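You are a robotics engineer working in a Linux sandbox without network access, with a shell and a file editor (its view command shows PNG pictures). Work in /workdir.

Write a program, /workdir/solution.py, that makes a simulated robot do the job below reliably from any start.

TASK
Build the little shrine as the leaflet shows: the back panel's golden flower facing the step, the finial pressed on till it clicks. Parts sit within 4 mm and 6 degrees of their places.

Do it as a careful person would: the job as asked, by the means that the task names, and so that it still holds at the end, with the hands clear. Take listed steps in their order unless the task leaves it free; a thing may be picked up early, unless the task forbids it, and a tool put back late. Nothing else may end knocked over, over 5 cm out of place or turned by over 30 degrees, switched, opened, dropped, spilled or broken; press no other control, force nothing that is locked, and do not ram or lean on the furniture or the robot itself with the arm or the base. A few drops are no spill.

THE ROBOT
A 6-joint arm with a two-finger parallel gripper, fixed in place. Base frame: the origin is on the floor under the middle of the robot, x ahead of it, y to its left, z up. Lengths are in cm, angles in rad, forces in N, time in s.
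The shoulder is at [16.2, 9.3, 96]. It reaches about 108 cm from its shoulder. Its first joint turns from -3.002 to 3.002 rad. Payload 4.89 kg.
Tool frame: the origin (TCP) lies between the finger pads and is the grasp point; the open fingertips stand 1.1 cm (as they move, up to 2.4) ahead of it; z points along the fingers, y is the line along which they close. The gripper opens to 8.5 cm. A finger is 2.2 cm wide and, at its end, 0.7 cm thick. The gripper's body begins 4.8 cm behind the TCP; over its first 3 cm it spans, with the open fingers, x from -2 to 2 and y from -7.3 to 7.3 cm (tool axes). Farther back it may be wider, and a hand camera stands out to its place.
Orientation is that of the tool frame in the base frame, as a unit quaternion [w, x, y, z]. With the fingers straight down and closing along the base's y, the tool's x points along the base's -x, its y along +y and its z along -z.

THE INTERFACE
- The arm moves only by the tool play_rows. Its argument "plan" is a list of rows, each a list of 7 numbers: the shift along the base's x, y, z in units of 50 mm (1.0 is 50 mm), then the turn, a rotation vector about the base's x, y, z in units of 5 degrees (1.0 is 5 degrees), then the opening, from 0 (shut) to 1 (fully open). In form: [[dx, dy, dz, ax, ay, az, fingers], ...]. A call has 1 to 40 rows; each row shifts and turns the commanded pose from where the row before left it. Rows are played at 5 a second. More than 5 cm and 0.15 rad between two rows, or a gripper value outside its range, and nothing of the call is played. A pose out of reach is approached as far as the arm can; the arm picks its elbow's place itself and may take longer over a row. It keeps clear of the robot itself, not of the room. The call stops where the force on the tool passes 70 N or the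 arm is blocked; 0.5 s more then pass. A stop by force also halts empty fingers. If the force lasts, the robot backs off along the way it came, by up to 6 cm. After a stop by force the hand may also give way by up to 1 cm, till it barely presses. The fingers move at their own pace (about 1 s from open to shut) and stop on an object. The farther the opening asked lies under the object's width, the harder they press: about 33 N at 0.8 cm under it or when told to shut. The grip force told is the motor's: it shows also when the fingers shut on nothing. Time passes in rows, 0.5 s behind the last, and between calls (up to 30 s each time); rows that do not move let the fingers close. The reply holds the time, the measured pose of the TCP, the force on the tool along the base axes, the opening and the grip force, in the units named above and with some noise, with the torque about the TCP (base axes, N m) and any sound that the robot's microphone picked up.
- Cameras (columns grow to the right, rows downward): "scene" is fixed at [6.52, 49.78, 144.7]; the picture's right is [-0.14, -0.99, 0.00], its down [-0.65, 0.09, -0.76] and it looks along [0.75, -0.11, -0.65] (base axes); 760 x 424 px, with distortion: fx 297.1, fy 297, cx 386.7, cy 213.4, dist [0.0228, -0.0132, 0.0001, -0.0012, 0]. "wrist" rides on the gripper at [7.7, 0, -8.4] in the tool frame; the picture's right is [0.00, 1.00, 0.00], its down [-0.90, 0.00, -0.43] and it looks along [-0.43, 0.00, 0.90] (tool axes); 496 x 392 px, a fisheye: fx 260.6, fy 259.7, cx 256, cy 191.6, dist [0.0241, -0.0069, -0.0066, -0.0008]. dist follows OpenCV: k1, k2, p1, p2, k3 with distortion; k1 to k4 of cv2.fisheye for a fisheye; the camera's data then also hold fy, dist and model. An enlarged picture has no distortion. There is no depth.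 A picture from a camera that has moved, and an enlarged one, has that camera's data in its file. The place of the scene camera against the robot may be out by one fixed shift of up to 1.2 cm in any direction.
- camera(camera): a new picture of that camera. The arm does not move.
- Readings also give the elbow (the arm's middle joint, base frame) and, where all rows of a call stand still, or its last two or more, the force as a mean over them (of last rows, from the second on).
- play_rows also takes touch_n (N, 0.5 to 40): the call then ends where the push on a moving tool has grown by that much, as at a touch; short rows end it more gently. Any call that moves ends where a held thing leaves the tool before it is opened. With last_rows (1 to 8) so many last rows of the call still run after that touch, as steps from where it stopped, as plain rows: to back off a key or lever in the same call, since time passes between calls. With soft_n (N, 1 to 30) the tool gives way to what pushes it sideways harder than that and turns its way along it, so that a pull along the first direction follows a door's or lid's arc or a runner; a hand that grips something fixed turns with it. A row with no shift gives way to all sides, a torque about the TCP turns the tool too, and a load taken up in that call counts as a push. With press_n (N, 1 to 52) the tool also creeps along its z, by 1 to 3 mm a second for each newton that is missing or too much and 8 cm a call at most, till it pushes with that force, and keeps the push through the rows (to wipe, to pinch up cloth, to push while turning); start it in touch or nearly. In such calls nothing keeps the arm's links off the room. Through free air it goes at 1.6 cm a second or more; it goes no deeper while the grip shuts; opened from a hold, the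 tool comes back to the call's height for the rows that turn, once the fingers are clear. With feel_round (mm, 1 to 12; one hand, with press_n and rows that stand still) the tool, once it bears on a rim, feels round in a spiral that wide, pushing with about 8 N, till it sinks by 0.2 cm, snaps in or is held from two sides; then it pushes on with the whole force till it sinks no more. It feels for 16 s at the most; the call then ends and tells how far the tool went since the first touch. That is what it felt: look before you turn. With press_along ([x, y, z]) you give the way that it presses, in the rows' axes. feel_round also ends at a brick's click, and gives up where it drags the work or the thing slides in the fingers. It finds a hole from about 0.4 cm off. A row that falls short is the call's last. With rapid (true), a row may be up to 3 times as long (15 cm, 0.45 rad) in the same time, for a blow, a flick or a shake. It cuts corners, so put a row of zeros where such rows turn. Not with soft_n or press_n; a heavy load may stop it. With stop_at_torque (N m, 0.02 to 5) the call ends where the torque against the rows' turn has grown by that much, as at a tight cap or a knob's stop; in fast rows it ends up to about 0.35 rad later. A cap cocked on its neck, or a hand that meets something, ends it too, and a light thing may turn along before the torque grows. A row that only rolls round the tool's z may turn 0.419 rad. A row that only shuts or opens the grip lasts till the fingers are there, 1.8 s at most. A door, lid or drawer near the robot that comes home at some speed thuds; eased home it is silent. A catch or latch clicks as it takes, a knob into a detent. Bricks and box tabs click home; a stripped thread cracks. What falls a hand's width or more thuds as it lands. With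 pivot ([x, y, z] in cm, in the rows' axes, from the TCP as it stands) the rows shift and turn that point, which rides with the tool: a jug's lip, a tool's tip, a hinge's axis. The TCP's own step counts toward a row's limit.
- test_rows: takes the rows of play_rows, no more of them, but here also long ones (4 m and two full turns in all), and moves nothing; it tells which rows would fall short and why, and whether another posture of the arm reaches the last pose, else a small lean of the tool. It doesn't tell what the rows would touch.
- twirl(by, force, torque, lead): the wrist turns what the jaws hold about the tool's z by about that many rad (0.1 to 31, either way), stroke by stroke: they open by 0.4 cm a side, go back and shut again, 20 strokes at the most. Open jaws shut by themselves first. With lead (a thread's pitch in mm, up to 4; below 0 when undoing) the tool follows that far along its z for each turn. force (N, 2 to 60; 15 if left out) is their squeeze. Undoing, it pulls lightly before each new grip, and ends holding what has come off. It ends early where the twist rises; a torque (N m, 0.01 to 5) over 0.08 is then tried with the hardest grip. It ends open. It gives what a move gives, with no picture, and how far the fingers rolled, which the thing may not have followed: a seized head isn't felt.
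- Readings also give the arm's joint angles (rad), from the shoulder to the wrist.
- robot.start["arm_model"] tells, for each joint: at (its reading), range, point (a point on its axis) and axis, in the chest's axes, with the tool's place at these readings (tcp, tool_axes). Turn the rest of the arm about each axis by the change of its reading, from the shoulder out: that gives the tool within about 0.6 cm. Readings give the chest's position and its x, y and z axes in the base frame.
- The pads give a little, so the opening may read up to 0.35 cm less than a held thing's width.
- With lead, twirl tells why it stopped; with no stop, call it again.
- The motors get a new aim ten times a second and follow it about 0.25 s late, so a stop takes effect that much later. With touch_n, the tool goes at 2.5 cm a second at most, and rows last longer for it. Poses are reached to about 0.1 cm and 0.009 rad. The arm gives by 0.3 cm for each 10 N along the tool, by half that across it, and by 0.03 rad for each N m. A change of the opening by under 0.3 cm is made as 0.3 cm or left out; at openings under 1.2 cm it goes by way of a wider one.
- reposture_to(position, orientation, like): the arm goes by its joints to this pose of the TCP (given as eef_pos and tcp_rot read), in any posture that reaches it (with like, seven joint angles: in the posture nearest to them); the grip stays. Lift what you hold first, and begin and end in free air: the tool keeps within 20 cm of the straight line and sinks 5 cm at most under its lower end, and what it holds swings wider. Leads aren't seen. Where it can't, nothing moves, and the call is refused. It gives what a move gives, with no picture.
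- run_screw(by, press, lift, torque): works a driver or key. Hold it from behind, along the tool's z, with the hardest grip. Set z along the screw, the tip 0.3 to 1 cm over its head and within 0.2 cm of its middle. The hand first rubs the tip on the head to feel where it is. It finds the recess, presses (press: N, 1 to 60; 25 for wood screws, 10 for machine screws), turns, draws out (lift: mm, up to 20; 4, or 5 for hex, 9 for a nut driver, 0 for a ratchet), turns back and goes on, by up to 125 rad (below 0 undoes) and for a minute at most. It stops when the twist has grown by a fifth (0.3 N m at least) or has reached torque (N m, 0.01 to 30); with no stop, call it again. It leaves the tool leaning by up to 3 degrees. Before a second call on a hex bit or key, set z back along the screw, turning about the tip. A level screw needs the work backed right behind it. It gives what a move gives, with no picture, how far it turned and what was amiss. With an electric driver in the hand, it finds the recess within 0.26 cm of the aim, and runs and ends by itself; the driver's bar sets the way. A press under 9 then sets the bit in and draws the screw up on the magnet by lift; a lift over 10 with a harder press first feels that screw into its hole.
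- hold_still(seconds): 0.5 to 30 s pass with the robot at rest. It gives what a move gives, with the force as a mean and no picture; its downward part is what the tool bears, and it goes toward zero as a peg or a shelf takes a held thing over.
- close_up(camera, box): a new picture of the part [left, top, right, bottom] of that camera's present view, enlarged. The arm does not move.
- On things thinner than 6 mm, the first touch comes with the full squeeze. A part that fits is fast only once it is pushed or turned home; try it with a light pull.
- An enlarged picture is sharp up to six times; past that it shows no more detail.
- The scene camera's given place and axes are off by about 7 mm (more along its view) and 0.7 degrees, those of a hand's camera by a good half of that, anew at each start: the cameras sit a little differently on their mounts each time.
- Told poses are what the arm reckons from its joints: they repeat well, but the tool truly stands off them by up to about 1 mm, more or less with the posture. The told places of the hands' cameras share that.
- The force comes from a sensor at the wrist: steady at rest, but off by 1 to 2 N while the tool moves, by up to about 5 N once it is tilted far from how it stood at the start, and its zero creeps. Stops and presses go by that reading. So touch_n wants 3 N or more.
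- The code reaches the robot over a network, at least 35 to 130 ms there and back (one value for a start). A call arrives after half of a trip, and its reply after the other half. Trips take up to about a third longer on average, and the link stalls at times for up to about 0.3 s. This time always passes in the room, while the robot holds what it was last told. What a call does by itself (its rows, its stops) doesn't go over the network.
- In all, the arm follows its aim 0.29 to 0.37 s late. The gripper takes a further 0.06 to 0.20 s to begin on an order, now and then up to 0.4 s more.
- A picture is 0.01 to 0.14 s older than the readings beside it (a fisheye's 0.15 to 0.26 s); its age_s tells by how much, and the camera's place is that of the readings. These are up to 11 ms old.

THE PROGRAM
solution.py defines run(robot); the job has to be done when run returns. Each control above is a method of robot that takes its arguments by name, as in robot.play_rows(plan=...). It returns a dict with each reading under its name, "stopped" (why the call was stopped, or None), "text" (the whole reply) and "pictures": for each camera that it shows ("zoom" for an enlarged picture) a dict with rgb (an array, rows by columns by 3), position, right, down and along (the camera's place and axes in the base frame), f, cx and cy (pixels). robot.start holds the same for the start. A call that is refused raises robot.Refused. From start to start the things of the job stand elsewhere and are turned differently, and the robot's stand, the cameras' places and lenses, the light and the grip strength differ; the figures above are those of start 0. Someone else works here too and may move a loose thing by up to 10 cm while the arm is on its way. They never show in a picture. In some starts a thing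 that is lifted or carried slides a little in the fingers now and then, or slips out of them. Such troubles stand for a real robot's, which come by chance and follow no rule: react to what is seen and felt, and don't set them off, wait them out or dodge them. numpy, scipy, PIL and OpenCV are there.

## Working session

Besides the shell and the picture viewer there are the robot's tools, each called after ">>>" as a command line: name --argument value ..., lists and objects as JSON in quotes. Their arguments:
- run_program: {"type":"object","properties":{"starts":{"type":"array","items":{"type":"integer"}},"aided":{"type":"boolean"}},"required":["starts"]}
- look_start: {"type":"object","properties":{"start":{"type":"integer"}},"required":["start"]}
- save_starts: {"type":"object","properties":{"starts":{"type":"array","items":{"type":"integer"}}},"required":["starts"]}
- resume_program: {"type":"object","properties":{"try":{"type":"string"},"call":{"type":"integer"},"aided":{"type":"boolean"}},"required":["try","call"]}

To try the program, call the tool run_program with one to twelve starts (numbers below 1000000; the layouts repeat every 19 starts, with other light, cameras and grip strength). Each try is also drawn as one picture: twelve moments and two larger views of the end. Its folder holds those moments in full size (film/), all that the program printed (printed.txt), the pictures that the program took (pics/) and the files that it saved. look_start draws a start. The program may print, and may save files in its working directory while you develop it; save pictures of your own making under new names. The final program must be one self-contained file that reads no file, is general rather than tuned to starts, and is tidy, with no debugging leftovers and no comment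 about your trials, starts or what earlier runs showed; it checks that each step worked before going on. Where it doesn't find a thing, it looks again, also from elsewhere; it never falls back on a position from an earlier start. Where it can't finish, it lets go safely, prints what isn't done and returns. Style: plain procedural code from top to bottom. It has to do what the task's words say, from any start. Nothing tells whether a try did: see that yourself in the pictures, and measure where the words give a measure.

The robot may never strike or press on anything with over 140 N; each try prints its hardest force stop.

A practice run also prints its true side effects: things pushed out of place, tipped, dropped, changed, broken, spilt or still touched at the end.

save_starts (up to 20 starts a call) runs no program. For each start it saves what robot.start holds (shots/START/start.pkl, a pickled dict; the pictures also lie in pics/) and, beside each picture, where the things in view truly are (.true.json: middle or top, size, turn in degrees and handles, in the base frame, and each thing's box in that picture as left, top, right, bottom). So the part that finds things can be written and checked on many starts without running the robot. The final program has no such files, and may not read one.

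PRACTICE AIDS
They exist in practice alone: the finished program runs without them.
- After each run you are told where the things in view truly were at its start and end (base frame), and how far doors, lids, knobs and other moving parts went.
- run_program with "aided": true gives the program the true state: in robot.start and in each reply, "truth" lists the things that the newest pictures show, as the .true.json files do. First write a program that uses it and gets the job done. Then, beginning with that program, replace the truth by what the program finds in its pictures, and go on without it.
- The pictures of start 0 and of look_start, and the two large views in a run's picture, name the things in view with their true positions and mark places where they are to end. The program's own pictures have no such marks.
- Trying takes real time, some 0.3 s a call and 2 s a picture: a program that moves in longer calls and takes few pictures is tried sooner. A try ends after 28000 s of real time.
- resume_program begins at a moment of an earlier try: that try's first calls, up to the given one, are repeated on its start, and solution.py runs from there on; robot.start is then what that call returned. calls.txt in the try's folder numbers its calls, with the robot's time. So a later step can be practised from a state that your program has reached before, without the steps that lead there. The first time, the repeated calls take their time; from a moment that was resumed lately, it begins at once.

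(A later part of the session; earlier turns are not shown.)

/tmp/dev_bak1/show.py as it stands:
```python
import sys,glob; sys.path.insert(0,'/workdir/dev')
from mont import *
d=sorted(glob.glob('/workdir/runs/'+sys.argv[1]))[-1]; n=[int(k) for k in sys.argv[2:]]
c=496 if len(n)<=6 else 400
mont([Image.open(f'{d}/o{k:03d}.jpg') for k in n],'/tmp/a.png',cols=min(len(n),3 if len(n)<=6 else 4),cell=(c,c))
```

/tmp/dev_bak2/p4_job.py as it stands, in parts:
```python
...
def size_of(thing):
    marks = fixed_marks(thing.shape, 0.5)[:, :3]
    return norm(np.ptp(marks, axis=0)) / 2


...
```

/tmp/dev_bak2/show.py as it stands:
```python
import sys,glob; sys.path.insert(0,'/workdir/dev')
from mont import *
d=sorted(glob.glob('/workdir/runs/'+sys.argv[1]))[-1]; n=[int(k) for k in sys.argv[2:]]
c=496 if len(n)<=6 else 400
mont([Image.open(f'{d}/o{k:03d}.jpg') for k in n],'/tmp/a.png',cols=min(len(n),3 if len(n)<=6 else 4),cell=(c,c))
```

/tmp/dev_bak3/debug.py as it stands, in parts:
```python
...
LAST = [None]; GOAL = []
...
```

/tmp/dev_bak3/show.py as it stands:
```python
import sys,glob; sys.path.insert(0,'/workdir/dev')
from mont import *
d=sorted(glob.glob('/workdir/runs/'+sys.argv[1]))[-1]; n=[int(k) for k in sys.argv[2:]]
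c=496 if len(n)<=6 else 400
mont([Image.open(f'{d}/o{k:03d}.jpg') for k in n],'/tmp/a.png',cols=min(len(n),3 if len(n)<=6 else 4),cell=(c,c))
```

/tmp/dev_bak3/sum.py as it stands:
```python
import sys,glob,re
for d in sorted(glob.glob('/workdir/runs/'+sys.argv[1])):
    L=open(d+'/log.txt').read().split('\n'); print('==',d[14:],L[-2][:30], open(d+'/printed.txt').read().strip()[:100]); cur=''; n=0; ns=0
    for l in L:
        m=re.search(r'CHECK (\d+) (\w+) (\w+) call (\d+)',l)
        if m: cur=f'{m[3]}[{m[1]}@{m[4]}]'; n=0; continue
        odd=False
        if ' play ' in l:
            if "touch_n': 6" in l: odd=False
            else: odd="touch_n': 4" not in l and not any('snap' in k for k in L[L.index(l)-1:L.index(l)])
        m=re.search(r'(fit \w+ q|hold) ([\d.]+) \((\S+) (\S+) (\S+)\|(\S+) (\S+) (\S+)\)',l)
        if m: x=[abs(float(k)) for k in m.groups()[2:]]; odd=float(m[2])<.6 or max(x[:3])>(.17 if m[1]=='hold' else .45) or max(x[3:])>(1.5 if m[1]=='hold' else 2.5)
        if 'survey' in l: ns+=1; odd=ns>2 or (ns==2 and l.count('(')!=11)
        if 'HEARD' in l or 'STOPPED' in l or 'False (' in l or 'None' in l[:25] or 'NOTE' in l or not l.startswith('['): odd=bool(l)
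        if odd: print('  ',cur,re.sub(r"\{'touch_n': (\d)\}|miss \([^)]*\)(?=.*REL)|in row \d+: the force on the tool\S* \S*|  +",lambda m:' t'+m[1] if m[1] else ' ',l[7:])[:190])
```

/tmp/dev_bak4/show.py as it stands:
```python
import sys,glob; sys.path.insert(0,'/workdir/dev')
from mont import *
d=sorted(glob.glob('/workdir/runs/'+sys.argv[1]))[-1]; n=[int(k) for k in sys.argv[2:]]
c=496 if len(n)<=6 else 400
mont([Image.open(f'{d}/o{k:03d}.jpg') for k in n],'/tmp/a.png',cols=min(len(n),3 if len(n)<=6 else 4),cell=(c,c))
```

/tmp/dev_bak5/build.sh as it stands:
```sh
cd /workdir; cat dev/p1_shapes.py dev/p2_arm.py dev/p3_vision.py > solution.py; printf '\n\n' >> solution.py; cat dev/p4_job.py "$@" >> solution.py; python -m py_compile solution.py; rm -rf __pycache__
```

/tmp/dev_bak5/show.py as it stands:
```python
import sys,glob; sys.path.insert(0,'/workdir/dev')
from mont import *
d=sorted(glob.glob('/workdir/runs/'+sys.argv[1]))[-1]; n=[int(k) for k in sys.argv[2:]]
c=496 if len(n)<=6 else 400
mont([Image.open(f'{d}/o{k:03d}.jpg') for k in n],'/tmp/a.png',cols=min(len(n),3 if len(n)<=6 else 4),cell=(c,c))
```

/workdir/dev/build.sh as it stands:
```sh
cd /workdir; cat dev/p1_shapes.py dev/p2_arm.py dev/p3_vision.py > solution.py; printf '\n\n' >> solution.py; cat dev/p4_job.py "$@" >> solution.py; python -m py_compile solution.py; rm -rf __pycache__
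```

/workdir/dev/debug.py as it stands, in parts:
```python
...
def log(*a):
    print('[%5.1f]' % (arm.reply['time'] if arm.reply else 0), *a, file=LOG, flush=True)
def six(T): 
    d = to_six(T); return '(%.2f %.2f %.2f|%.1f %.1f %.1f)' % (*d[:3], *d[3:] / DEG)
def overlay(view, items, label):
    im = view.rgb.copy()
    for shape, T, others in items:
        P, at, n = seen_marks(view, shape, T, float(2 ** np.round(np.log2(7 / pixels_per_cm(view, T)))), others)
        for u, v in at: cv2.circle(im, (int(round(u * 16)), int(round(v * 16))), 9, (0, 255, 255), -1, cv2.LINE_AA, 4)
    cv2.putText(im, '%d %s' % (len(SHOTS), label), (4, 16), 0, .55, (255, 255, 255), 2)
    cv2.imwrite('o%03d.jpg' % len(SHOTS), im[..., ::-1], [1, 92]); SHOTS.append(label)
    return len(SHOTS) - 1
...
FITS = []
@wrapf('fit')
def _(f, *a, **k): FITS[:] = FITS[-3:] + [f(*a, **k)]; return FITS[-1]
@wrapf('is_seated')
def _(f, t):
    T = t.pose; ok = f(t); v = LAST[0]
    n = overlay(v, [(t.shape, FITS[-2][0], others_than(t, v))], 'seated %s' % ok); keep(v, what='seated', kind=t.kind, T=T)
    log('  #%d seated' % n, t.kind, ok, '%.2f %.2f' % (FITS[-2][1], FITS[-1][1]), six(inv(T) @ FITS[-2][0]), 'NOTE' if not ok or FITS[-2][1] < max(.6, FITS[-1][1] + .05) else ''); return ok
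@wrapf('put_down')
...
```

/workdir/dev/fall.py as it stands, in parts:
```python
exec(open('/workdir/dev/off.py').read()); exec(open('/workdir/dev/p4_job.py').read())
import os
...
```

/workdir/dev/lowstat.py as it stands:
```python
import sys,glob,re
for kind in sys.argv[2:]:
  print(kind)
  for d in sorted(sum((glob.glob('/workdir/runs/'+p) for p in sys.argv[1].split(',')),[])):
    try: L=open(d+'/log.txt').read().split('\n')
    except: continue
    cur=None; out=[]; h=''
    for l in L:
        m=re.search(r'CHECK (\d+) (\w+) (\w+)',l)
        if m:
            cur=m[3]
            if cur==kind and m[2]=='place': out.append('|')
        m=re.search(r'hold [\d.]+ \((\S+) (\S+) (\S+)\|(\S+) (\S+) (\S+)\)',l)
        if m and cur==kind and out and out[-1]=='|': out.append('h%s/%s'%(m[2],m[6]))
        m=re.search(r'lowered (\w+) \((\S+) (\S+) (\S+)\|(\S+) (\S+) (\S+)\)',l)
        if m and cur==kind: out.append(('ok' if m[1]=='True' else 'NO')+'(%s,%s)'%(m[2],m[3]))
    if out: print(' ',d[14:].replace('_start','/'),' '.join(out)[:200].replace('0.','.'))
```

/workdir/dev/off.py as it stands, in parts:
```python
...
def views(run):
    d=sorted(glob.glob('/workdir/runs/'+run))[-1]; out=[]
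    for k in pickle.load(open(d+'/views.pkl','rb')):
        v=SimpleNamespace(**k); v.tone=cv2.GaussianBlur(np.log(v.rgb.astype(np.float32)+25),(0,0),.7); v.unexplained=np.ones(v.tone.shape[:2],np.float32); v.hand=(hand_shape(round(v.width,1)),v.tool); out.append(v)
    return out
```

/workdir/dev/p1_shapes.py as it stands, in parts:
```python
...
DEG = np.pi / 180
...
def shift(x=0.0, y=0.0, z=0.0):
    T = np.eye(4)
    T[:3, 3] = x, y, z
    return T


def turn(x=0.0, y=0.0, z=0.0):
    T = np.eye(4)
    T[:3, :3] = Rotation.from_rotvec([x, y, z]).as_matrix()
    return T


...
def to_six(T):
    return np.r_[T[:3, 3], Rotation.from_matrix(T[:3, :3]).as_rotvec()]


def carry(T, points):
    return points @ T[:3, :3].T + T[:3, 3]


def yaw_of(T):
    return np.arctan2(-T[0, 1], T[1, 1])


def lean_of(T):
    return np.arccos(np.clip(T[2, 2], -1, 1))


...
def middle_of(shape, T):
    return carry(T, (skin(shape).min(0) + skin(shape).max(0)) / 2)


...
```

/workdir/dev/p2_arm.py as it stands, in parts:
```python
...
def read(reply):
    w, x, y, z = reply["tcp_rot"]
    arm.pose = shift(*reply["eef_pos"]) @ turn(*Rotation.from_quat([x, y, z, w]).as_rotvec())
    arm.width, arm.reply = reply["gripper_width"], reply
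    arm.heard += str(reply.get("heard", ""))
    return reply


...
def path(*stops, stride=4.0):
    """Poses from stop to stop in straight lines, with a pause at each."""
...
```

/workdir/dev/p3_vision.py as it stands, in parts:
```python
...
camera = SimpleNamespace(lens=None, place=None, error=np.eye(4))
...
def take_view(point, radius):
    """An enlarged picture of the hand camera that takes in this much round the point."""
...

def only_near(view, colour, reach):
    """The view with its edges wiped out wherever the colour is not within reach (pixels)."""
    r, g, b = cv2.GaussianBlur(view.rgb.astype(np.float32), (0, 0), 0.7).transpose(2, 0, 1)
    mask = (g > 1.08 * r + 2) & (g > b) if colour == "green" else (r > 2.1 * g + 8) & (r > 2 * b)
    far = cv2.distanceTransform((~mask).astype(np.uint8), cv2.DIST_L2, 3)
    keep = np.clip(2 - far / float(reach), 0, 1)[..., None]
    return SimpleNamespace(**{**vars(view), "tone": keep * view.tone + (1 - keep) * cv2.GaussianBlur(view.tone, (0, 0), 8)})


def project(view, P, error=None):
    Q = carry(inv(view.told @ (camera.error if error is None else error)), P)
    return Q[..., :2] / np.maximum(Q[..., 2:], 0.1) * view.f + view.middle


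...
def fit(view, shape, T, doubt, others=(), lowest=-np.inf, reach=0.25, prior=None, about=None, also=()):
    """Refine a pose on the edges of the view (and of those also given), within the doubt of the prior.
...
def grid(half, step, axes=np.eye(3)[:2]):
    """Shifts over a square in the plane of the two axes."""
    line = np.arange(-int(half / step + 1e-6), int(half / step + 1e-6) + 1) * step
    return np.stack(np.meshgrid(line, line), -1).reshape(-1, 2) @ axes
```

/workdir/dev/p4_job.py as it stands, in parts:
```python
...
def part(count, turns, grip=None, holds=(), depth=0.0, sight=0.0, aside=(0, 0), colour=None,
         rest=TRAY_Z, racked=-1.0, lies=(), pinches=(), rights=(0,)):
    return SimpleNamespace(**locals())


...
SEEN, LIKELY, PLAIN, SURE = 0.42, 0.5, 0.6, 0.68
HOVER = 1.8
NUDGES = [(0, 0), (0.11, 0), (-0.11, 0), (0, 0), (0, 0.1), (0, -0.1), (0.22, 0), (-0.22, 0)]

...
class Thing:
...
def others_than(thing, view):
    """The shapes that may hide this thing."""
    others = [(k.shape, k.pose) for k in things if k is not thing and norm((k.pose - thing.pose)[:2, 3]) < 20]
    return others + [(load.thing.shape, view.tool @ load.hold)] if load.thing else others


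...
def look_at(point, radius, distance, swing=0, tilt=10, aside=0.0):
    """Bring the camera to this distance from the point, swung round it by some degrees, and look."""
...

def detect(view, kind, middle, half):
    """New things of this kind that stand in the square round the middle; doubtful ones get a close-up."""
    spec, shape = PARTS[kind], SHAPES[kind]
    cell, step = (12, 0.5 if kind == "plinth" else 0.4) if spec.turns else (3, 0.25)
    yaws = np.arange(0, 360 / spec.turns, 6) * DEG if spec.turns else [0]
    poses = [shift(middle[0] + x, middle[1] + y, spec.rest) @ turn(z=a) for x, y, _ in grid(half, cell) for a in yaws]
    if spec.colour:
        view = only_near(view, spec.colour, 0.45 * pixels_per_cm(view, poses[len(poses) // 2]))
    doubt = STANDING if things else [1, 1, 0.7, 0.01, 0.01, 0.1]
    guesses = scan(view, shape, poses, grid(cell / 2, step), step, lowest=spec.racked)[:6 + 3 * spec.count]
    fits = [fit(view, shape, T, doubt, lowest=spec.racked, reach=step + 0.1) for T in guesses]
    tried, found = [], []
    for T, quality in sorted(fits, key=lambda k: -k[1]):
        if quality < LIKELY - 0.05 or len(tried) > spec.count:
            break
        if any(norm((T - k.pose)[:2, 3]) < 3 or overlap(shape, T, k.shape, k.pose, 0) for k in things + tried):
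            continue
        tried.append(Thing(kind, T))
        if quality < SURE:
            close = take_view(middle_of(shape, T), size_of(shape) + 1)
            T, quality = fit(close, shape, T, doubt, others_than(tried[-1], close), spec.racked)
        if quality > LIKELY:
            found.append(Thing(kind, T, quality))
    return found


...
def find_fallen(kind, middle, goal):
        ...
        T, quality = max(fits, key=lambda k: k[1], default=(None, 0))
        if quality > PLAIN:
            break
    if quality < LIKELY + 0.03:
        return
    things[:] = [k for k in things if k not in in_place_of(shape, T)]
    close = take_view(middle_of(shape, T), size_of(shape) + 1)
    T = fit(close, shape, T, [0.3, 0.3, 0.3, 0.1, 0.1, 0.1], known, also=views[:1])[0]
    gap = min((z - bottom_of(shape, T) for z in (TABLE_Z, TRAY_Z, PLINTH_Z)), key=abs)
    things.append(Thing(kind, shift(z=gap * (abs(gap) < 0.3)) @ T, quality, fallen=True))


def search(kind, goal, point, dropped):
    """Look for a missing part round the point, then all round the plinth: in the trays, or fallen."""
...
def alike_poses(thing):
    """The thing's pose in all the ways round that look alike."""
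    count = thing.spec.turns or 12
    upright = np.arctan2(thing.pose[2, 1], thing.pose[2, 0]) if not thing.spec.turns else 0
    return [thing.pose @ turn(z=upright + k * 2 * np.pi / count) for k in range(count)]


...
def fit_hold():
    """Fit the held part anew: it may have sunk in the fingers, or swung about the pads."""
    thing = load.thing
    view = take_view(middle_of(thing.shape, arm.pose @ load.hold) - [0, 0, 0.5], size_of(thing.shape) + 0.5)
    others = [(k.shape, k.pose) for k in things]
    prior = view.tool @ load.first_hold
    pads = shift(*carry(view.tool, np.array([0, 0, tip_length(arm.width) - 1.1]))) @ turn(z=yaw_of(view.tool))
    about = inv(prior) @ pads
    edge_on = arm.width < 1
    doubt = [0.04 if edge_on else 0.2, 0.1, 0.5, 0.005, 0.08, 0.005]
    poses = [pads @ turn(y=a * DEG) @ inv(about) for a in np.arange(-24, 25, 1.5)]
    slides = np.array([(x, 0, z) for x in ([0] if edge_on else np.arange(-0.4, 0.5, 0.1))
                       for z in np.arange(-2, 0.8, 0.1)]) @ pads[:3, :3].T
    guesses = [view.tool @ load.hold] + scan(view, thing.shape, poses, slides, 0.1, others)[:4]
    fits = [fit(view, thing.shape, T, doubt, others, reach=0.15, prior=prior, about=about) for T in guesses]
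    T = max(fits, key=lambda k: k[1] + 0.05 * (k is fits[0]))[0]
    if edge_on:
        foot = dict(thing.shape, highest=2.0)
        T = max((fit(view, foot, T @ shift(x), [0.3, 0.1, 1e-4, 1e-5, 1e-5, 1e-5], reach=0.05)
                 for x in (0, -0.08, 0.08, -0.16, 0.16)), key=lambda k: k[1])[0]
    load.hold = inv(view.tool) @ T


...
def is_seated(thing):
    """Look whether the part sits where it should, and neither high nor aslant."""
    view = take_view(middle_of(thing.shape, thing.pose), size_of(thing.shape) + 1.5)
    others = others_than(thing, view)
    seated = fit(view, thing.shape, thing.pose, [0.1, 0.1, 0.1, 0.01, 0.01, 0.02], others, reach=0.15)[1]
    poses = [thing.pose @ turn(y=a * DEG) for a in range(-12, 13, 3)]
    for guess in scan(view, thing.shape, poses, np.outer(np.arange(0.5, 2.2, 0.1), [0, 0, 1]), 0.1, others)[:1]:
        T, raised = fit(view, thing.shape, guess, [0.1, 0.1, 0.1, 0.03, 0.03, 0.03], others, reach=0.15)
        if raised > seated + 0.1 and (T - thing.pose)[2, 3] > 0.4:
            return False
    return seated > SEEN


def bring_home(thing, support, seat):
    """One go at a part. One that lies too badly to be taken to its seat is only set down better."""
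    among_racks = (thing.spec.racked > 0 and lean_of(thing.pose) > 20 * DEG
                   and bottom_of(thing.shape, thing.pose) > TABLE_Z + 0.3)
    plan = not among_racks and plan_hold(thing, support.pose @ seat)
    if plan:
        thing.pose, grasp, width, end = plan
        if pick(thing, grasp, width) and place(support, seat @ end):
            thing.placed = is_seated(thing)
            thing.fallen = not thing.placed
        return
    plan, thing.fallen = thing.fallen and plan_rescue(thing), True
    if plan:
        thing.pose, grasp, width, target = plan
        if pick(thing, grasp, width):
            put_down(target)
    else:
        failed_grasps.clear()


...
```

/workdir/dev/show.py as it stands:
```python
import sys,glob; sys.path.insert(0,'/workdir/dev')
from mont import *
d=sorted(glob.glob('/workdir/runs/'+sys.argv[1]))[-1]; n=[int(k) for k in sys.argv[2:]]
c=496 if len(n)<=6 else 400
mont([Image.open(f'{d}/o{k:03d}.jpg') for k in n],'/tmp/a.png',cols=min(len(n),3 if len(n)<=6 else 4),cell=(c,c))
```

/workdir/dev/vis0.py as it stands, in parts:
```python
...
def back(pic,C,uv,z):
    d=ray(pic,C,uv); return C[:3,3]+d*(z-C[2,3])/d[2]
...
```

```bash
cd /workdir && python dev/show.py 028_start3 3 5 15 17 19 21; cat dev/off.py
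```

```text
import sys,pickle,time,glob,types
sys.path.insert(0,'/workdir/dev')
from mont import mont
for f in ('p1_shapes','p2_arm','p3_vision'): exec(open(f'/workdir/dev/{f}.py').read())
np.set_printoptions(precision=3,suppress=True,linewidth=170)
NAMES=dict(plinth='shrine plinth',pillar='shrine pillar',rail='green side rail',panel='painted back panel',roof='shrine roof',tier='square tower tier',dome='ribbed tower dome',finial='small tower finial')
def tp(T,k,i=0):
    t=T[NAMES[k]][i]; P=shift(t['centre'][0],t['centre'][1],t['foot_top_z'][0])@turn(z=t['yaw']*DEG)
    return P@shift(0,.9,3) if k=='plinth' else P
def load(path):
    out,T=pickle.load(open(path,'rb'))
    camera.place=inv(out[0]['tool'])@told_pose(out[0]['pic']); camera.error=np.eye(4)
    return [make_view(o['pic'],o['width']) for o in out],T
def draw(view,items,k=1,gap=.15):
    im=cv2.resize(view.rgb,None,fx=k,fy=k,interpolation=cv2.INTER_CUBIC)
    for it in items:
        P,at,n=seen_marks(view,SHAPES[it[0]],it[1],gap,*it[2:])
        for u,v in (at+.5)*k-.5: cv2.circle(im,(int(round(u*16)),int(round(v*16))),9,(0,255,255),-1,cv2.LINE_AA,4)
    return im
RUNS=sorted(glob.glob('/workdir/runs/00[56]_start*/out.pkl'))
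def cal(V,P,verbose=False):
    S=SHAPES['plinth']; prs=[]; qs=[]
    for v in V:
        c=scan(v,S,[P@turn(z=a*DEG) for a in (-2,0,2,178,180,182)],grid(2,.2),.3)
        r=[fit(v,S,k,[1,1,.7,.01,.01,.1],reach=.3) for k in c[:4]]
        k,q=max(r,key=lambda x:x[1]); qs.append([round(float(x[1]),2) for x in r])
        prs.append(match(v,S,k,0))
    P=shift(*k[:2,3],77)@turn(z=yaw_of(k))
    d=adjust(prs,P,np.zeros(12),[2,2,.03,.002,.002,.1,.5,.5,.5,.01,.01,.01],14)
    camera.error=from_six(d[6:]); P=P@from_six(d[:6])
    if verbose: print(qs,d[6:9],d[9:]/DEG,[round(float(match(v,S,P,0).quality),2) for v in V])
    return P
from scipy.spatial import cKDTree
def fitdims(build,par,obs,its=(.2,.12,.08,.05,.03,.03),prior=.1):
    """obs: list of dict(view,T,doubt,error,others,lowest); per-observation pose + shared dims"""
    keys=list(par); x=np.array([par[k] for k in keys],float); x0=x.copy()
    for o in obs: o['d']=np.zeros(6)
    for reach in its:
        S=build(*x); H=np.diag(np.full(len(x),1/prior**2)); g=H@(x-x0); back=[]; hits=[]
        SS=[build(*(x+.003*e)) for e in np.eye(len(x))]
        for o in obs:
            camera.error=o['error']; v=o['view']; T=o['T']@from_six(o['d'])
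            k=match(v,S,T,reach,o.get('others',()),o.get('lowest',-np.inf)); hits.append(k.quality)
            eye=carry(inv(T),(v.told@camera.error)[:3,3])
            def res(S,d):
                F=np.vstack([fixed_marks(S,.03),*outline_marks(S,eye,.03)]); j=cKDTree(F[:,:3]).query(k.P)[1]
                Q=F[j,:3]+((k.P-F[j,:3])*F[j,3:]).sum(1)[:,None]*F[j,3:]
                return ((project(v,carry(o['T']@from_six(d),Q))-k.at)*k.normal).sum(1)
            r=res(S,o['d']); A=np.array([res(S,o['d']+1e-4*e)-r for e in np.eye(6)])/1e-4
            B=np.clip(np.array([res(s,o['d'])-r for s in SS])/.003,-300,300)
            w=k.weight/(1+(r/k.spread)**2)**2; st=np.diag(1/np.square(o['doubt']))
            AA=np.linalg.inv(A*w@A.T+st); AB=A*w@B.T; ga=A*w@r+st@o['d']
            H+=B*w@B.T-AB.T@AA@AB; g+=B*w@r-AB.T@AA@ga; back.append((AA,AB,ga))
        dx=-np.linalg.solve(H,g); x+=dx
        for o,(AA,AB,ga) in zip(obs,back): o['d']-=AA@(ga+AB@dx)
    sd=np.sqrt(np.diag(np.linalg.inv(H)))
    print(' '.join(f'{k}={v:.3f}({s:.3f})' for k,v,s in zip(keys,x,sd)),'hits',np.mean(hits).round(2))
    return x
def views(run):
    d=sorted(glob.glob('/workdir/runs/'+run))[-1]; out=[]
    for k in pickle.load(open(d+'/views.pkl','rb')):
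        v=SimpleNamespace(**k); v.tone=cv2.GaussianBlur(np.log(v.rgb.astype(np.float32)+25),(0,0),.7); v.unexplained=np.ones(v.tone.shape[:2],np.float32); v.hand=(hand_shape(round(v.width,1)),v.tool); out.append(v)
    return out
```

View /tmp/a.png

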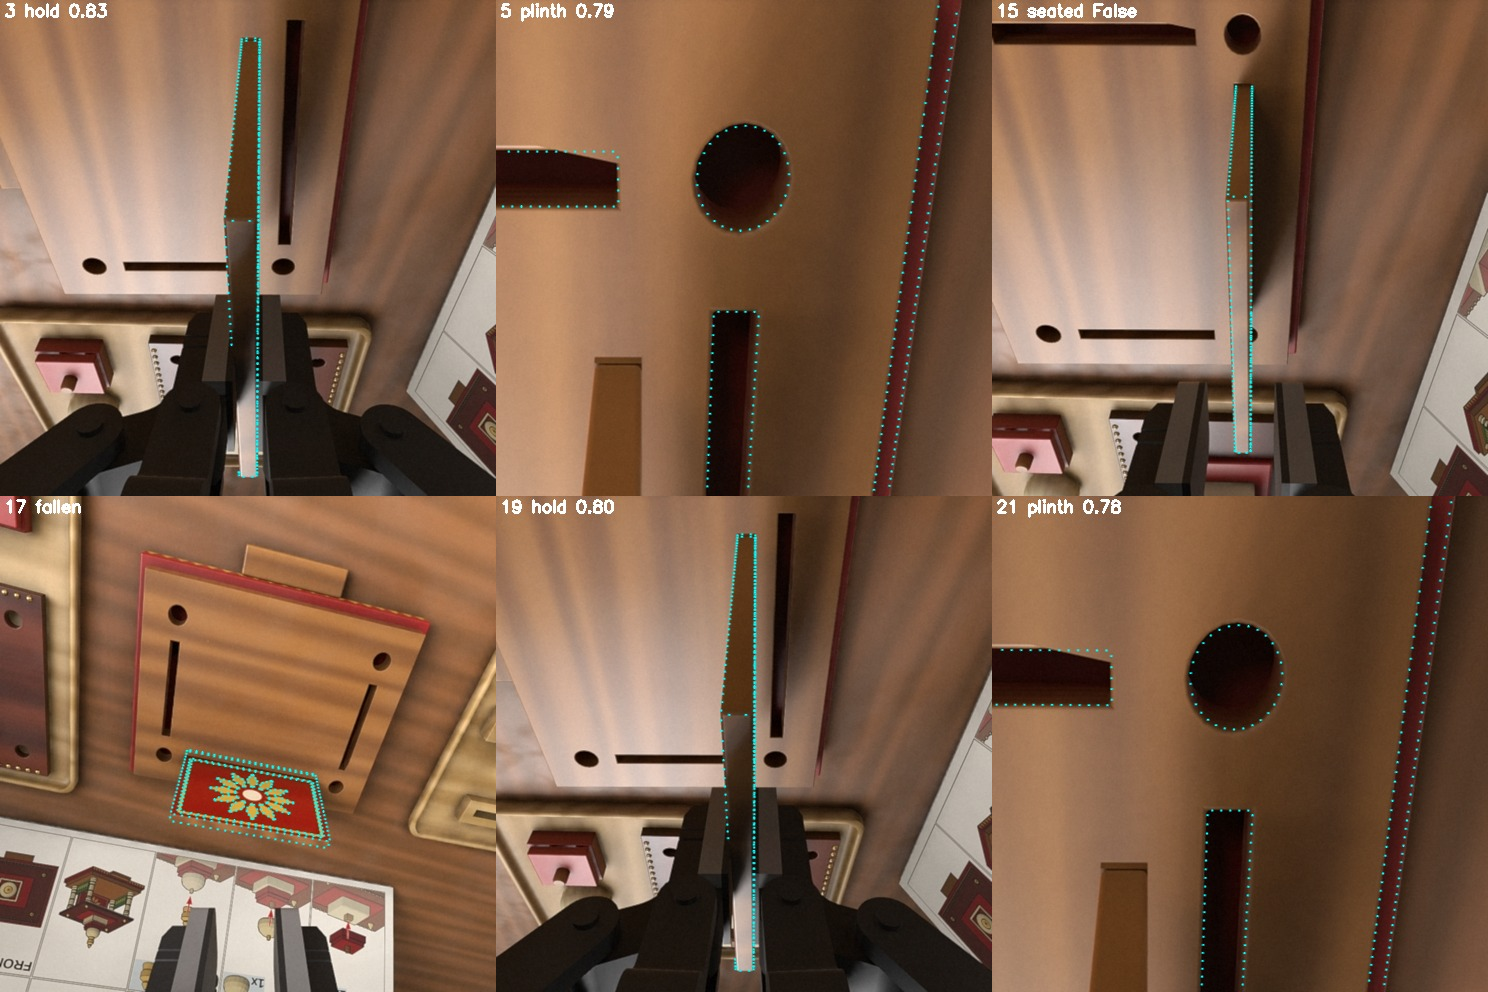

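```bash
cd /workdir && for k in pillar roof tier dome finial; do echo -n "$k: "; grep -h "seated $k" runs/0{19,28}*/log.txt | awk '{for(i=1;i<=NF;i++) if($i=="seated") printf "%s/%s ", substr($(i+3),2),substr($(i+4),2)}'; echo; done; for k in pillar roof tier dome finial; do python dev/lowstat.py '019*,028*' $k | grep -c NO; done; cat > /tmp/e9.py <<'E'
import glob,re
import numpy as np
rows=[]
for d in sorted(glob.glob('/workdir/runs/019*')+glob.glob('/workdir/runs/02[148]*')):
    L=open(d+'/log.txt').read().split('\n')
    for i,l in enumerate(L):
        if 'place panel' in l:
            h=re.search(r'\((\S+) (\S+) (\S+)\|(\S+) (\S+) (\S+)\)',L[i+1]); p=re.search(r'\((\S+) (\S+) (\S+)\|(\S+) (\S+) (\S+)\)',L[i+2])
            if h and p and 'plinth' in L[i+2]: rows.append([float(h[2]),float(h[6]),float(p[2]),float(p[6])])
            break
R=np.array(rows); print(R.mean(0).round(2),R.std(0).round(2)); print(np.corrcoef(R.T).round(2))
E
python /tmp/e9.py
```

```text
pillar: .75/.58 .72/.62 .72/.61 .71/.59 .76/.62 .70/.62 .74/.63 .70/.60 .78/.62 .73/.62 .79/.66 .77/.62 .71/.57 .72/.63 .73/.61 .77/.63 .72/.58 .73/.62 .76/.62 .77/.63 .79/.63 .76/.64 .82/.67 .80/.66 .79/.64 .80/.67 .77/.65 .79/.63 .79/.62 .72/.63 .72/.62 .75/.61 .77/.62 .74/.64 .73/.65 .70/.60 .70/.55 .68/.57 .73/.61 .65/.57 
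roof: .81/.49 .82/.54 .81/.51 .85/.67 .82/.56 .81/.64 .83/.54 .78/.60 .89/.43 .80/.60 .84/.47 .84/.65 .86/.54 .84/.57 .86/.42 .80/.43 .83/.60 .79/.55 .88/.53 .81/.63 
tier: .87/.56 .78/.76 .87/.44 .84/.79 .85/.45 .82/.78 .81/.61 .85/.67 .84/.45 .87/.74 .88/.64 .88/.80 .83/.65 .83/.76 .83/.60 .82/.61 .83/.69 .62/.63 .79/.71 .81/.74 
dome: .84/.72 .84/.72 .82/.74 .84/.71 .83/.73 .83/.66 .81/.70 .84/.71 .82/.71 .84/.65 .85/.75 .85/.70 .84/.72 .83/.68 .82/.69 .84/.65 .82/.76 .82/.76 .85/.71 .83/.67 
finial: .88/.77 .86/.75 .87/.34 .88/.71 .88/.81 .88/.79 .88/.74 .82/.69 .87/.36 .87/.71 .90/.82 .90/.80 .91/.83 .89/.78 .87/.42 .86/.39 .88/.43 .87/.43 .86/.78 .88/.54 
0
0
0
0
0
[-0.   -0.09  0.01  0.04] [0.04 0.11 0.02 0.06]
[[ 1.    0.69  0.38 -0.3 ]
 [ 0.69  1.    0.33 -0.37]
 [ 0.38  0.33  1.   -0.  ]
 [-0.3  -0.37 -0.    1.  ]]
```

```bash
cd /workdir && python - <<'E'
import sys; sys.path.insert(0,'dev'); from ed import sub
sub('p3_vision.py','''def only_near(view, colour, reach):
    """The view with its edges wiped out wherever the colour is not within reach (pixels)."""
    r, g, b = cv2.GaussianBlur(view.rgb.astype(np.float32), (0, 0), 0.7).transpose(2, 0, 1)
    mask = (g > 1.08 * r + 2) & (g > b) if colour == "green" else (r > 2.1 * g + 8) & (r > 2 * b)
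    far = cv2.distanceTransform((~mask).astype(np.uint8), cv2.DIST_L2, 3)
    keep = np.clip(2 - far / float(reach), 0, 1)[..., None]
    return SimpleNamespace(**{**vars(view), "tone": keep * view.tone + (1 - keep) * cv2.GaussianBlur(view.tone, (0, 0), 8)})
''','''def coloured(view, colour):
    r, g, b = cv2.GaussianBlur(view.rgb.astype(np.float32), (0, 0), 0.7).transpose(2, 0, 1)
    mask = (g > 1.08 * r + 2) & (g > b) if colour == "green" else (r > 2.1 * g + 8) & (r > 2 * b)
    return mask.astype(np.uint8)


def only_near(view, colour, reach):
    """The view with its edges wiped out wherever the colour is not within reach (pixels)."""
    far = cv2.distanceTransform(1 - coloured(view, colour), cv2.DIST_L2, 3)
    keep = np.clip(2 - far / float(reach), 0, 1)[..., None]
    tone = keep * view.tone + (1 - keep) * cv2.GaussianBlur(view.tone, (0, 0), 8)
    return SimpleNamespace(**{**vars(view), "tone": tone})
''')
sub('p4_job.py','''def detect(view, kind, middle, half):''','''def is_turned_round(T, *views):
    """Whether the panel's red side, which bears the flower, is where this pose has its plain back."""
    sides = [y / norm([x, y, z - 5.5]) for x, y, z in (carry(inv(T), k.told[:3, 3]) for k in views)]
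    best = np.argmax(np.abs(sides))
    face = project(views[best], carry(T, grid(3.5, 0.5, np.eye(3)[::2]) + [0, 0, 5.5]))
    red = cv2.remap(coloured(views[best], "red"), face[None].astype(np.float32), None, cv2.INTER_NEAREST)
    return (red.mean() > 0.3) == (sides[best] > 0)


def detect(view, kind, middle, half):''')
sub('p4_job.py','''        if quality > LIKELY:
            found.append(Thing(kind, T, quality))
''','''        if kind == "panel" and is_turned_round(T, view):
            T = T @ turn(z=np.pi)
        if quality > LIKELY:
            found.append(Thing(kind, T, quality))
''')
sub('p4_job.py','''    gap = min((z - bottom_of''','''    if kind == "panel" and is_turned_round(T, *views):
        T = T @ turn(z=np.pi)
    gap = min((z - bottom_of''')
sub('p4_job.py','doubt = [0.04 if edge_on else 0.2, 0.1, 0.5, 0.005, 0.08, 0.005]','doubt = [0.04, 0.1, 0.5, 0.005, 0.08, 1e-4] if edge_on else [0.2, 0.1, 0.5, 0.005, 0.08, 0.005]')
sub('p4_job.py','NUDGES = [(0, 0), (0.11, 0), (-0.11, 0), (0, 0), (0, 0.1), (0, -0.1), (0.22, 0), (-0.22, 0)]',
 'NUDGES = [(0, 0), (0, -0.08), (0, 0.08), (0.11, 0), (-0.11, 0), (0, 0), (0, -0.16), (0, 0.16), (0.22, 0), (-0.22, 0)]')
sub('p4_job.py','''    """Look whether the part sits where it should, and neither high nor aslant."""
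    view = take_view(middle_of(thing.shape, thing.pose), size_of(thing.shape) + 1.5)
    others = others_than(thing, view)
    seated = fit(view, thing.shape, thing.pose, [0.1, 0.1, 0.1, 0.01, 0.01, 0.02], others, reach=0.15)[1]
''','''    """Look whether the part sits where it should, neither high nor aslant; at the panel from the step's side."""
    middle, radius = middle_of(thing.shape, thing.pose), size_of(thing.shape) + 1.5
    if thing.kind == "panel":
        view = look_at(middle, radius, 27, yaw_of(thing.pose) / DEG + 85, 25)
        if is_turned_round(thing.pose, view):
            return False
    else:
        view = take_view(middle, radius)
    others = others_than(thing, view)
    play_in_slot = (0, -1.5, 1.5, -3, 3) if thing.spec.colour else (0,)
    seated = max(fit(view, thing.shape, thing.pose @ shift(z=0.7) @ turn(x=a * DEG) @ shift(z=-0.7),
                     [0.1, 0.1, 0.1, 0.01, 0.01, 0.02], others, reach=0.15)[1] for a in play_in_slot)
''')
sub('p4_job.py','''def bring_home(thing, support, seat):
    """One go at a part. One that lies too badly to be taken to its seat is only set down better."""
''','''def is_at(thing, goal):
    """Whether the thing was seen at the goal, in one of the ways round that look alike."""
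    twists = [norm(to_six(inv(goal) @ T)[3:]) for T in alike_poses(thing)] if thing.spec.turns else [lean_of(thing.pose)]
    return min(twists) < 4 * DEG and norm(middle_of(thing.shape, thing.pose) - middle_of(thing.shape, goal)) < 0.25


def bring_home(thing, support, seat):
    """One go at a part. One that lies too badly to be taken to its seat is only set down better."""
    if is_at(thing, support.pose @ seat):
        thing.pose, thing.placed = support.pose @ seat, True
        return
''')
sub('debug.py','''    n = overlay(v, [(t.shape, FITS[-2][0], others_than(t, v))], 'seated %s' % ok); keep(v, what='seated', kind=t.kind, T=T)
    log('  #%d seated' % n, t.kind, ok, '%.2f %.2f' % (FITS[-2][1], FITS[-1][1]), six(inv(T) @ FITS[-2][0]), 'NOTE' if not ok or FITS[-2][1] < max(.6, FITS[-1][1] + .05) else ''); return ok''',
'''    B = max(FITS[:-1] or [(T, 0)], key=lambda k: k[1]); r = FITS[-1][1] if FITS else 0
    n = overlay(v, [(t.shape, B[0], others_than(t, v))], 'seated %s' % ok); keep(v, what='seated', kind=t.kind, T=T)
    log('  #%d seated' % n, t.kind, ok, '%.2f %.2f' % (B[1], r), six(inv(T) @ B[0]), 'NOTE' if not ok or B[1] < max(.6, r + .02) else ''); return ok''')
sub('debug.py',"T = t.pose; ok = f(t); v = LAST[0]","T = t.pose; FITS.clear(); ok = f(t); v = LAST[0]")
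sub('debug.py',"FITS[-3:] + [f(*a, **k)]","FITS[-9:] + [f(*a, **k)]")
E
cat > /tmp/e10.py <<'E'
exec(open('/workdir/dev/off.py').read()); exec(open('/workdir/dev/p4_job.py').read())
import os
def share(v,T):
    camera.error=v.error
    x,y,z=carry(inv(T),v.told[:3,3]); face=project(v,carry(T,grid(3.5,.5,np.eye(3)[::2])+[0,0,5.5]))
    vis=((face>0)&(face<495)).all(1).mean()
    return y/norm([x,y,z-5.5]),cv2.remap(coloured(v,'red'),face[None].astype(np.float32),None,cv2.INTER_NEAREST).mean(),vis
for d in sorted(glob.glob('/workdir/runs/019*')+glob.glob('/workdir/runs/02[148]*')):
    if not os.path.exists(d+'/views.pkl'): continue
    V=views(os.path.basename(d)); out=[]
    for v in V:
        P=[t for t in v.things if t[0]=='panel']
        if not P or sum(t[2] for t in v.things)>8: continue
        s,r,vis=share(v,P[0][1])
        if abs(s)>.25 and vis>.95: out.append('%s%d:%.1f/%.2f'%(v.what[0],v.shot,s,r))
    print(d[14:],' '.join(out[:9]).replace('0.','.'))
E
python /tmp/e10.py
```

```text
019_start2 s0:-.5/.49 f9:-.8/.53 f14:-.8/.40 h38:-.7/.58 f39:-.7/.61 h40:-.3/.00 s41:-.4/.00
019_start5 s0:-.5/.48 f9:-.8/.50 f14:-.8/.32 h38:-.7/.53 f39:-.7/.61 h40:-.3/.00 s41:-.4/.00
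019_start6 s0:-.4/.46 f9:-.8/.51 f14:-.8/.33 h38:-.7/.53 f39:-.7/.60 s41:-.4/.00
019_start8 s0:-.4/.34 s7:-.3/.32 s8:-.4/.48 f11:-.8/.51 f14:-.8/.51 f17:-.8/.49 f22:-.8/.40 h46:-.7/.47 f47:-.7/.59
021_start1020 s0:-.4/.40 f9:-.8/.52 f14:-.6/.67 f17:-.8/.37
021_start2028 s0:-.5/.48 f9:-.8/.50 f14:-.8/.33 h48:-.7/.54 f49:-.7/.61 h50:-.3/.00 s51:-.4/.00
021_start30 s0:-.4/.33 f12:-.8/.55 f17:-.8/.32
021_start3037 s0:-.4/.48 f9:-.8/.51 f14:-.8/.37
024_start1020 s0:-.4/.40 f9:-.8/.52 f17:-.6/.58 f19:-.3/.40 f20:-.7/.57 f31:-.8/.37
024_start2028 s0:-.5/.50 f10:-.8/.52 f15:-.8/.35 h46:-.7/.55 f47:-.7/.61 h48:-.3/.00 s49:-.4/.00
024_start30 s0:-.4/.39 f12:-.8/.54 f18:-.8/.33
024_start3020 s0:-.4/.49 f9:-.8/.55 f14:-.8/.34 f34:-.7/.63 f42:-.6/.52 f48:-.6/.65 f60:-.3/.51 s66:-.4/.57 s68:-.5/.61
028_start11 s0:-.4/.47 f9:-.8/.56 f17:-.8/.33 h41:-.8/.59 f42:-.8/.63 h43:-.4/.00 s44:-.6/.00
028_start13 s0:-.4/.62 f9:-.8/.52 f14:-.8/.35 h38:-.7/.73 f39:-.7/.66 h40:-.3/.00 s41:-.4/.00
028_start14 s0:-.5/.56 f8:.5/.62 f16:-.8/.00 f21:-.8/.00 h45:-.7/.00 f46:-.7/.00 h47:-.3/.00 s48:-.4/.00
028_start16 s0:-.4/.43 f9:-.8/.48 f14:-.8/.37 h38:-.7/.48 f39:-.7/.58 h40:-.3/.00 s41:-.4/.00
028_start18 s0:-.4/.32 f8:-.4/.53 f31:-.8/.52 f36:-.8/.35 h60:-.7/.51 f61:-.7/.59 s63:-.4/.04
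028_start3 s0:-.4/.34 f17:-.5/.58 f24:-.5/.59 f32:-.8/.56 f37:-.8/.36 h61:-.7/.52 f62:-.7/.59 h63:-.3/.00 s64:-.5/.00
```

```bash
cd /workdir && python - <<'E'
import sys; sys.path.insert(0,'dev'); from ed import sub
sub('p4_job.py','(red.mean() > 0.3)','(red.mean() > 0.15)')
sub('p4_job.py','if thing.spec.colour else (0,)','if thing.kind in ("panel", "rail") else (0,)')
E
sh dev/build.sh dev/debug.py
```

```text
(no output)
```

>>> run_program --starts '[3,14,18]' --aided true

```text
start 3: the program ran to its end; ended at 438 s after 235 calls; force stops 0; side effects: none; picture: runs/029_start3/film.png
truly, at the start (base frame, cm): shrine plinth middle [85.4, 3.9, 75.5], turned -41.0 degrees; shrine pillar middle [59.6, 24.8, 80.9], turned -41.0 degrees; shrine pillar middle [63.0, 21.9, 80.9], turned -41.0 degrees; shrine pillar middle [66.3, 18.9, 80.9], turned -41.0 degrees; shrine pillar middle [69.7, 15.9, 80.9], turned -41.0 degrees; green side rail middle [56.0, 16.7, 76.9], turned 49.0 degrees; green side rail middle [62.0, 11.4, 76.9], turned 49.0 degrees; painted back panel middle [69.9, 26.4, 79.4], turned -41.0 degrees; shrine roof middle [107.5, -10.4, 76.6], turned -43.0 degrees; square tower tier middle [94.1, -15.7, 75.9], turned -43.0 degrees; ribbed tower dome middle [99.0, -20.2, 76.2], turned -43.0 degrees; small tower finial middle [103.4, -24.3, 76.3], turned -43.0 degrees; shrine pillar tray middle [63.6, 19.2, 74.9], turned -41.0 degrees
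truly, at the end (base frame, cm): shrine plinth middle [85.4, 3.9, 75.5], turned -41.0 degrees; shrine pillar middle [94.9, 3.8, 82.0], turned -42.0 degrees; shrine pillar middle [84.0, 13.2, 82.0], turned -42.0 degrees; shrine pillar middle [88.0, -4.1, 82.1], turned -42.0 degrees; shrine pillar middle [77.2, 5.4, 82.1], turned -42.0 degrees; green side rail middle [80.6, 9.3, 78.0], turned 49.0 degrees; shrine roof middle [86.0, 4.5, 88.6], turned -41.0 degrees; square tower tier middle [86.1, 4.5, 91.2], turned -41.0 degrees; ribbed tower dome middle [86.1, 4.5, 93.4], turned -42.0 degrees; small tower finial middle [86.1, 4.5, 96.1], turned -28.0 degrees; shrine roof tray middle [104.3, -13.9, 74.6], turned -43.0 degrees; little shrine leaflet middle [105.8, 22.1, 87.3], turned -42.0 degrees
The shrine is built.

start 14: the program ran to its end; ended at 598 s after 274 calls; force stops 0; side effects: none; picture: runs/029_start14/film.png
truly, at the start (base frame, cm): shrine plinth middle [70.0, 11.1, 75.5], turned -30.0 degrees; shrine pillar middle [48.3, 33.8, 80.9], turned -45.0 degrees; shrine pillar middle [51.4, 30.6, 80.9], turned -45.0 degrees; shrine pillar middle [54.6, 27.4, 80.9], turned -45.0 degrees; shrine pillar middle [57.8, 24.2, 80.9], turned -45.0 degrees; green side rail middle [44.2, 25.8, 76.9], turned 45.0 degrees; green side rail middle [49.9, 20.2, 76.9], turned 45.0 degrees; painted back panel middle [58.7, 34.6, 79.4], turned -45.0 degrees; shrine roof middle [92.8, -5.6, 76.6], turned -53.0 degrees; square tower tier middle [78.6, -8.4, 75.9], turned -53.0 degrees; ribbed tower dome middle [82.7, -13.8, 76.2], turned -53.0 degrees; small tower finial middle [86.3, -18.6, 76.3], turned -53.0 degrees; shrine pillar tray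 middle [52.0, 27.9, 74.9], turned -45.0 degrees
truly, at the end (base frame, cm): shrine plinth middle [70.0, 11.1, 75.5], turned -30.0 degrees; shrine pillar middle [79.3, 12.8, 82.0], turned -45.0 degrees; shrine pillar middle [66.9, 20.0, 82.0], turned -45.0 degrees; shrine pillar middle [74.0, 3.8, 82.0], turned -45.0 degrees; shrine pillar middle [61.6, 11.1, 82.1], turned -45.0 degrees; green side rail middle [64.2, 15.5, 78.0], turned 60.0 degrees; shrine roof middle [70.4, 11.9, 88.6], turned -30.0 degrees; square tower tier middle [70.3, 11.9, 91.2], turned -120.0 degrees; ribbed tower dome middle [70.4, 11.9, 93.4], turned -53.0 degrees; small tower finial middle [70.4, 11.9, 96.1], turned -50.0 degrees; shrine roof tray middle [88.9, -8.5, 74.6], turned -53.0 degrees; little shrine leaflet middle [90.4, 34.4, 87.3], turned -48.0 degrees; shrine pillar tray middle [52.0, 27.9, 74.9], turned -45.0 degrees
The shrine is built.

start 18: the program ran to its end; ended at 443 s after 229 calls; force stops 0; side effects: none; picture: runs/029_start18/film.png
truly, at the start (base frame, cm): shrine plinth middle [82.6, 8.0, 75.5], turned -44.0 degrees; shrine pillar middle [56.5, 27.6, 80.9], turned -40.0 degrees; shrine pillar middle [60.0, 24.7, 80.9], turned -40.0 degrees; shrine pillar middle [63.4, 21.9, 80.9], turned -40.0 degrees; shrine pillar middle [66.9, 19.0, 80.9], turned -40.0 degrees; green side rail middle [53.2, 19.3, 76.9], turned 50.0 degrees; green side rail middle [59.3, 14.2, 76.9], turned 50.0 degrees; painted back panel middle [66.8, 29.4, 79.4], turned -40.0 degrees; shrine roof middle [104.2, -6.6, 76.6], turned -47.0 degrees; square tower tier middle [90.5, -11.0, 75.9], turned -47.0 degrees; ribbed tower dome middle [95.0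, -15.9, 76.2], turned -47.0 degrees; small tower finial middle [99.1, -20.3, 76.3], turned -47.0 degrees; shrine pillar tray middle [60.7, 22.1, 74.9], turned -40.0 degrees
truly, at the end (base frame, cm): shrine plinth middle [82.6, 8.0, 75.5], turned -44.0 degrees; shrine pillar middle [92.0, 7.3, 82.0], turned -40.0 degrees; shrine pillar middle [81.7, 17.4, 82.1], turned -39.0 degrees; shrine pillar middle [84.8, -0.2, 82.1], turned -36.0 degrees; shrine pillar middle [74.5, 9.9, 82.1], turned -40.0 degrees; green side rail middle [88.3, 3.5, 78.0], turned 46.0 degrees; green side rail middle [78.0, 13.6, 78.0], turned 45.0 degrees; painted back panel middle [86.8, 12.4, 80.5], turned -44.0 degrees; shrine roof middle [83.3, 8.5, 88.6], turned -44.0 degrees; square tower tier middle [83.3, 8.5, 91.2], turned -44.0 degrees; ribbed tower dome middle [83.3, 8.5, 93.4], turned -49.0 degrees; small tower finial middle [83.3, 8.5, 96.1], turned -48.0 degrees; shrine roof tray middle [100.7, -9.9, 74.6], turned -47.0 degrees; little shrine leaflet middle [103.1, 28.5, 87.3], turned -35.0 degrees
The shrine is built.
```

```bash
cd /workdir && python dev/sum.py '029*' 12 | cut -c1-170 | head -60; python dev/lowstat.py '029*' panel rail; grep -h "seated panel" runs/029*/log.txt | cut -c1-100
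```

```text
== 029_start14 [596.4] end 98.087350713 The shrine is built.
   finial[20@201]  #53 fit finial q 0.11 (-1.09 -1.71 -0.00|0.0 -0.0 0.0)
   finial[20@201]  #54 survey 
   finial[20@201]  #55 survey 
   finial[20@201]  #56 survey 
   finial[20@201]  #58 fallen finial None 11s
   finial[20@201]  #60 fallen finial None 11s
   finial[20@201]  #62 fallen finial None 10s
   finial[20@201]  #64 fallen finial None 12s
   finial[20@201]  #66 fallen finial None 10s
   finial[20@201]  #68 fallen finial q 0.70 at [ 29.2 -18.2 -0.7] lean 1 bottom 74.50 true-est [ 0.03 -0. -0.01] tilt 0 5s
   finial[20@201]  plan finial yaw -120 tilt 45u -> yaw -120 tilt 45u NOTE
   finial[21@253]  HEARD snap 10 call 267
== 029_start18 [442.1] end 38.629712711 The shrine is built.
   rail[3@53]  #8 hold 0.86 (0.06 -0.02 -0.29|-0.0 -0.0 0.0) 0.59 true-est [-0.05 0.02 -0.05] tilt 0/0
   pillar[11@119]  #28 hold 0.7 (0.01 -0.03 -0.29|-0.0 0.1 0.0) 2.16 true-est [-0.15 -0.02 -0.02] tilt 0/0
   tier[16@165]  #42 fit tier q 0.09 (0.37 1.07 -0.00|-0.0 0.0 -0.8)
   tier[16@165]  #43 survey tie71(96,-7) dom74(95,-16) fin70(99,-20)
   finial[21@209]  HEARD snap call 217
== 029_start3 [436.7] end 37.124388425 The shrine is built.
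   tier[17@176]  #43 hold 0.81 (-0.05 -0.05 -0.64|-0.6 -0.0 -0.0) 4.6 true-est [-0.01 0.08 0.02] tilt 0/1
   finial[21@214]  HEARD snap 10 call 228
panel
  029/14 | h.03/-.0 ok(-.00,.02)
  029/18 | h-.01/-.0 ok(.02,.00)
  029/3 | h-.05/-.0 ok(-.03,-.05)
rail
  029/14 | h.01/.0 ok(.04,.02) | h.01/-.0 ok(-.03,-.02)
  029/18 | h-.02/.0 ok(-.01,-.03) | h-.02/-.0 ok(.00,-.02)
  029/3 | h-.05/-.0 ok(.01,-.05) | h-.05/-.0 ok(.05,-.06)
[ 90.0]   #6 seated panel True 0.87 0.41 (-0.03 0.09 -0.08|0.3 -0.1 0.0) 
[ 89.1]   #6 seated panel True 0.78 0.35 (-0.08 0.13 -0.07|0.2 -0.1 -0.1) 
[ 87.4]   #6 seated panel True 0.87 0.43 (-0.02 0.09 -0.07|0.4 0.1 -0.2) 
```

```bash
cd /workdir && grep -n "survey\|false" runs/029_start14/log.txt | cut -c1-200; python dev/show.py 029_start14 1 53 54 55 56 68
```

```text
2:[ 31.1] NOTE false finial 0.73 [63.2  35.93]
3:[ 39.0] #0 survey pan88(59,35) pil72(51,31) pil71(48,34) pil70(55,27) pil69(58,24) rai84(44,26) fin73(63,36) rai85(50,20)
4:[ 46.1] #1 survey pan88(59,35) pil72(51,31) pil71(48,34) pil70(55,27) pil69(58,24) rai84(44,26) fin73(63,36) rai85(50,20) roo82(93,-6) tie78(79,-8) dom86(83,-14)
119:[420.4] #54 survey 
120:[426.3] #55 survey 
121:[433.4] #56 survey 
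```

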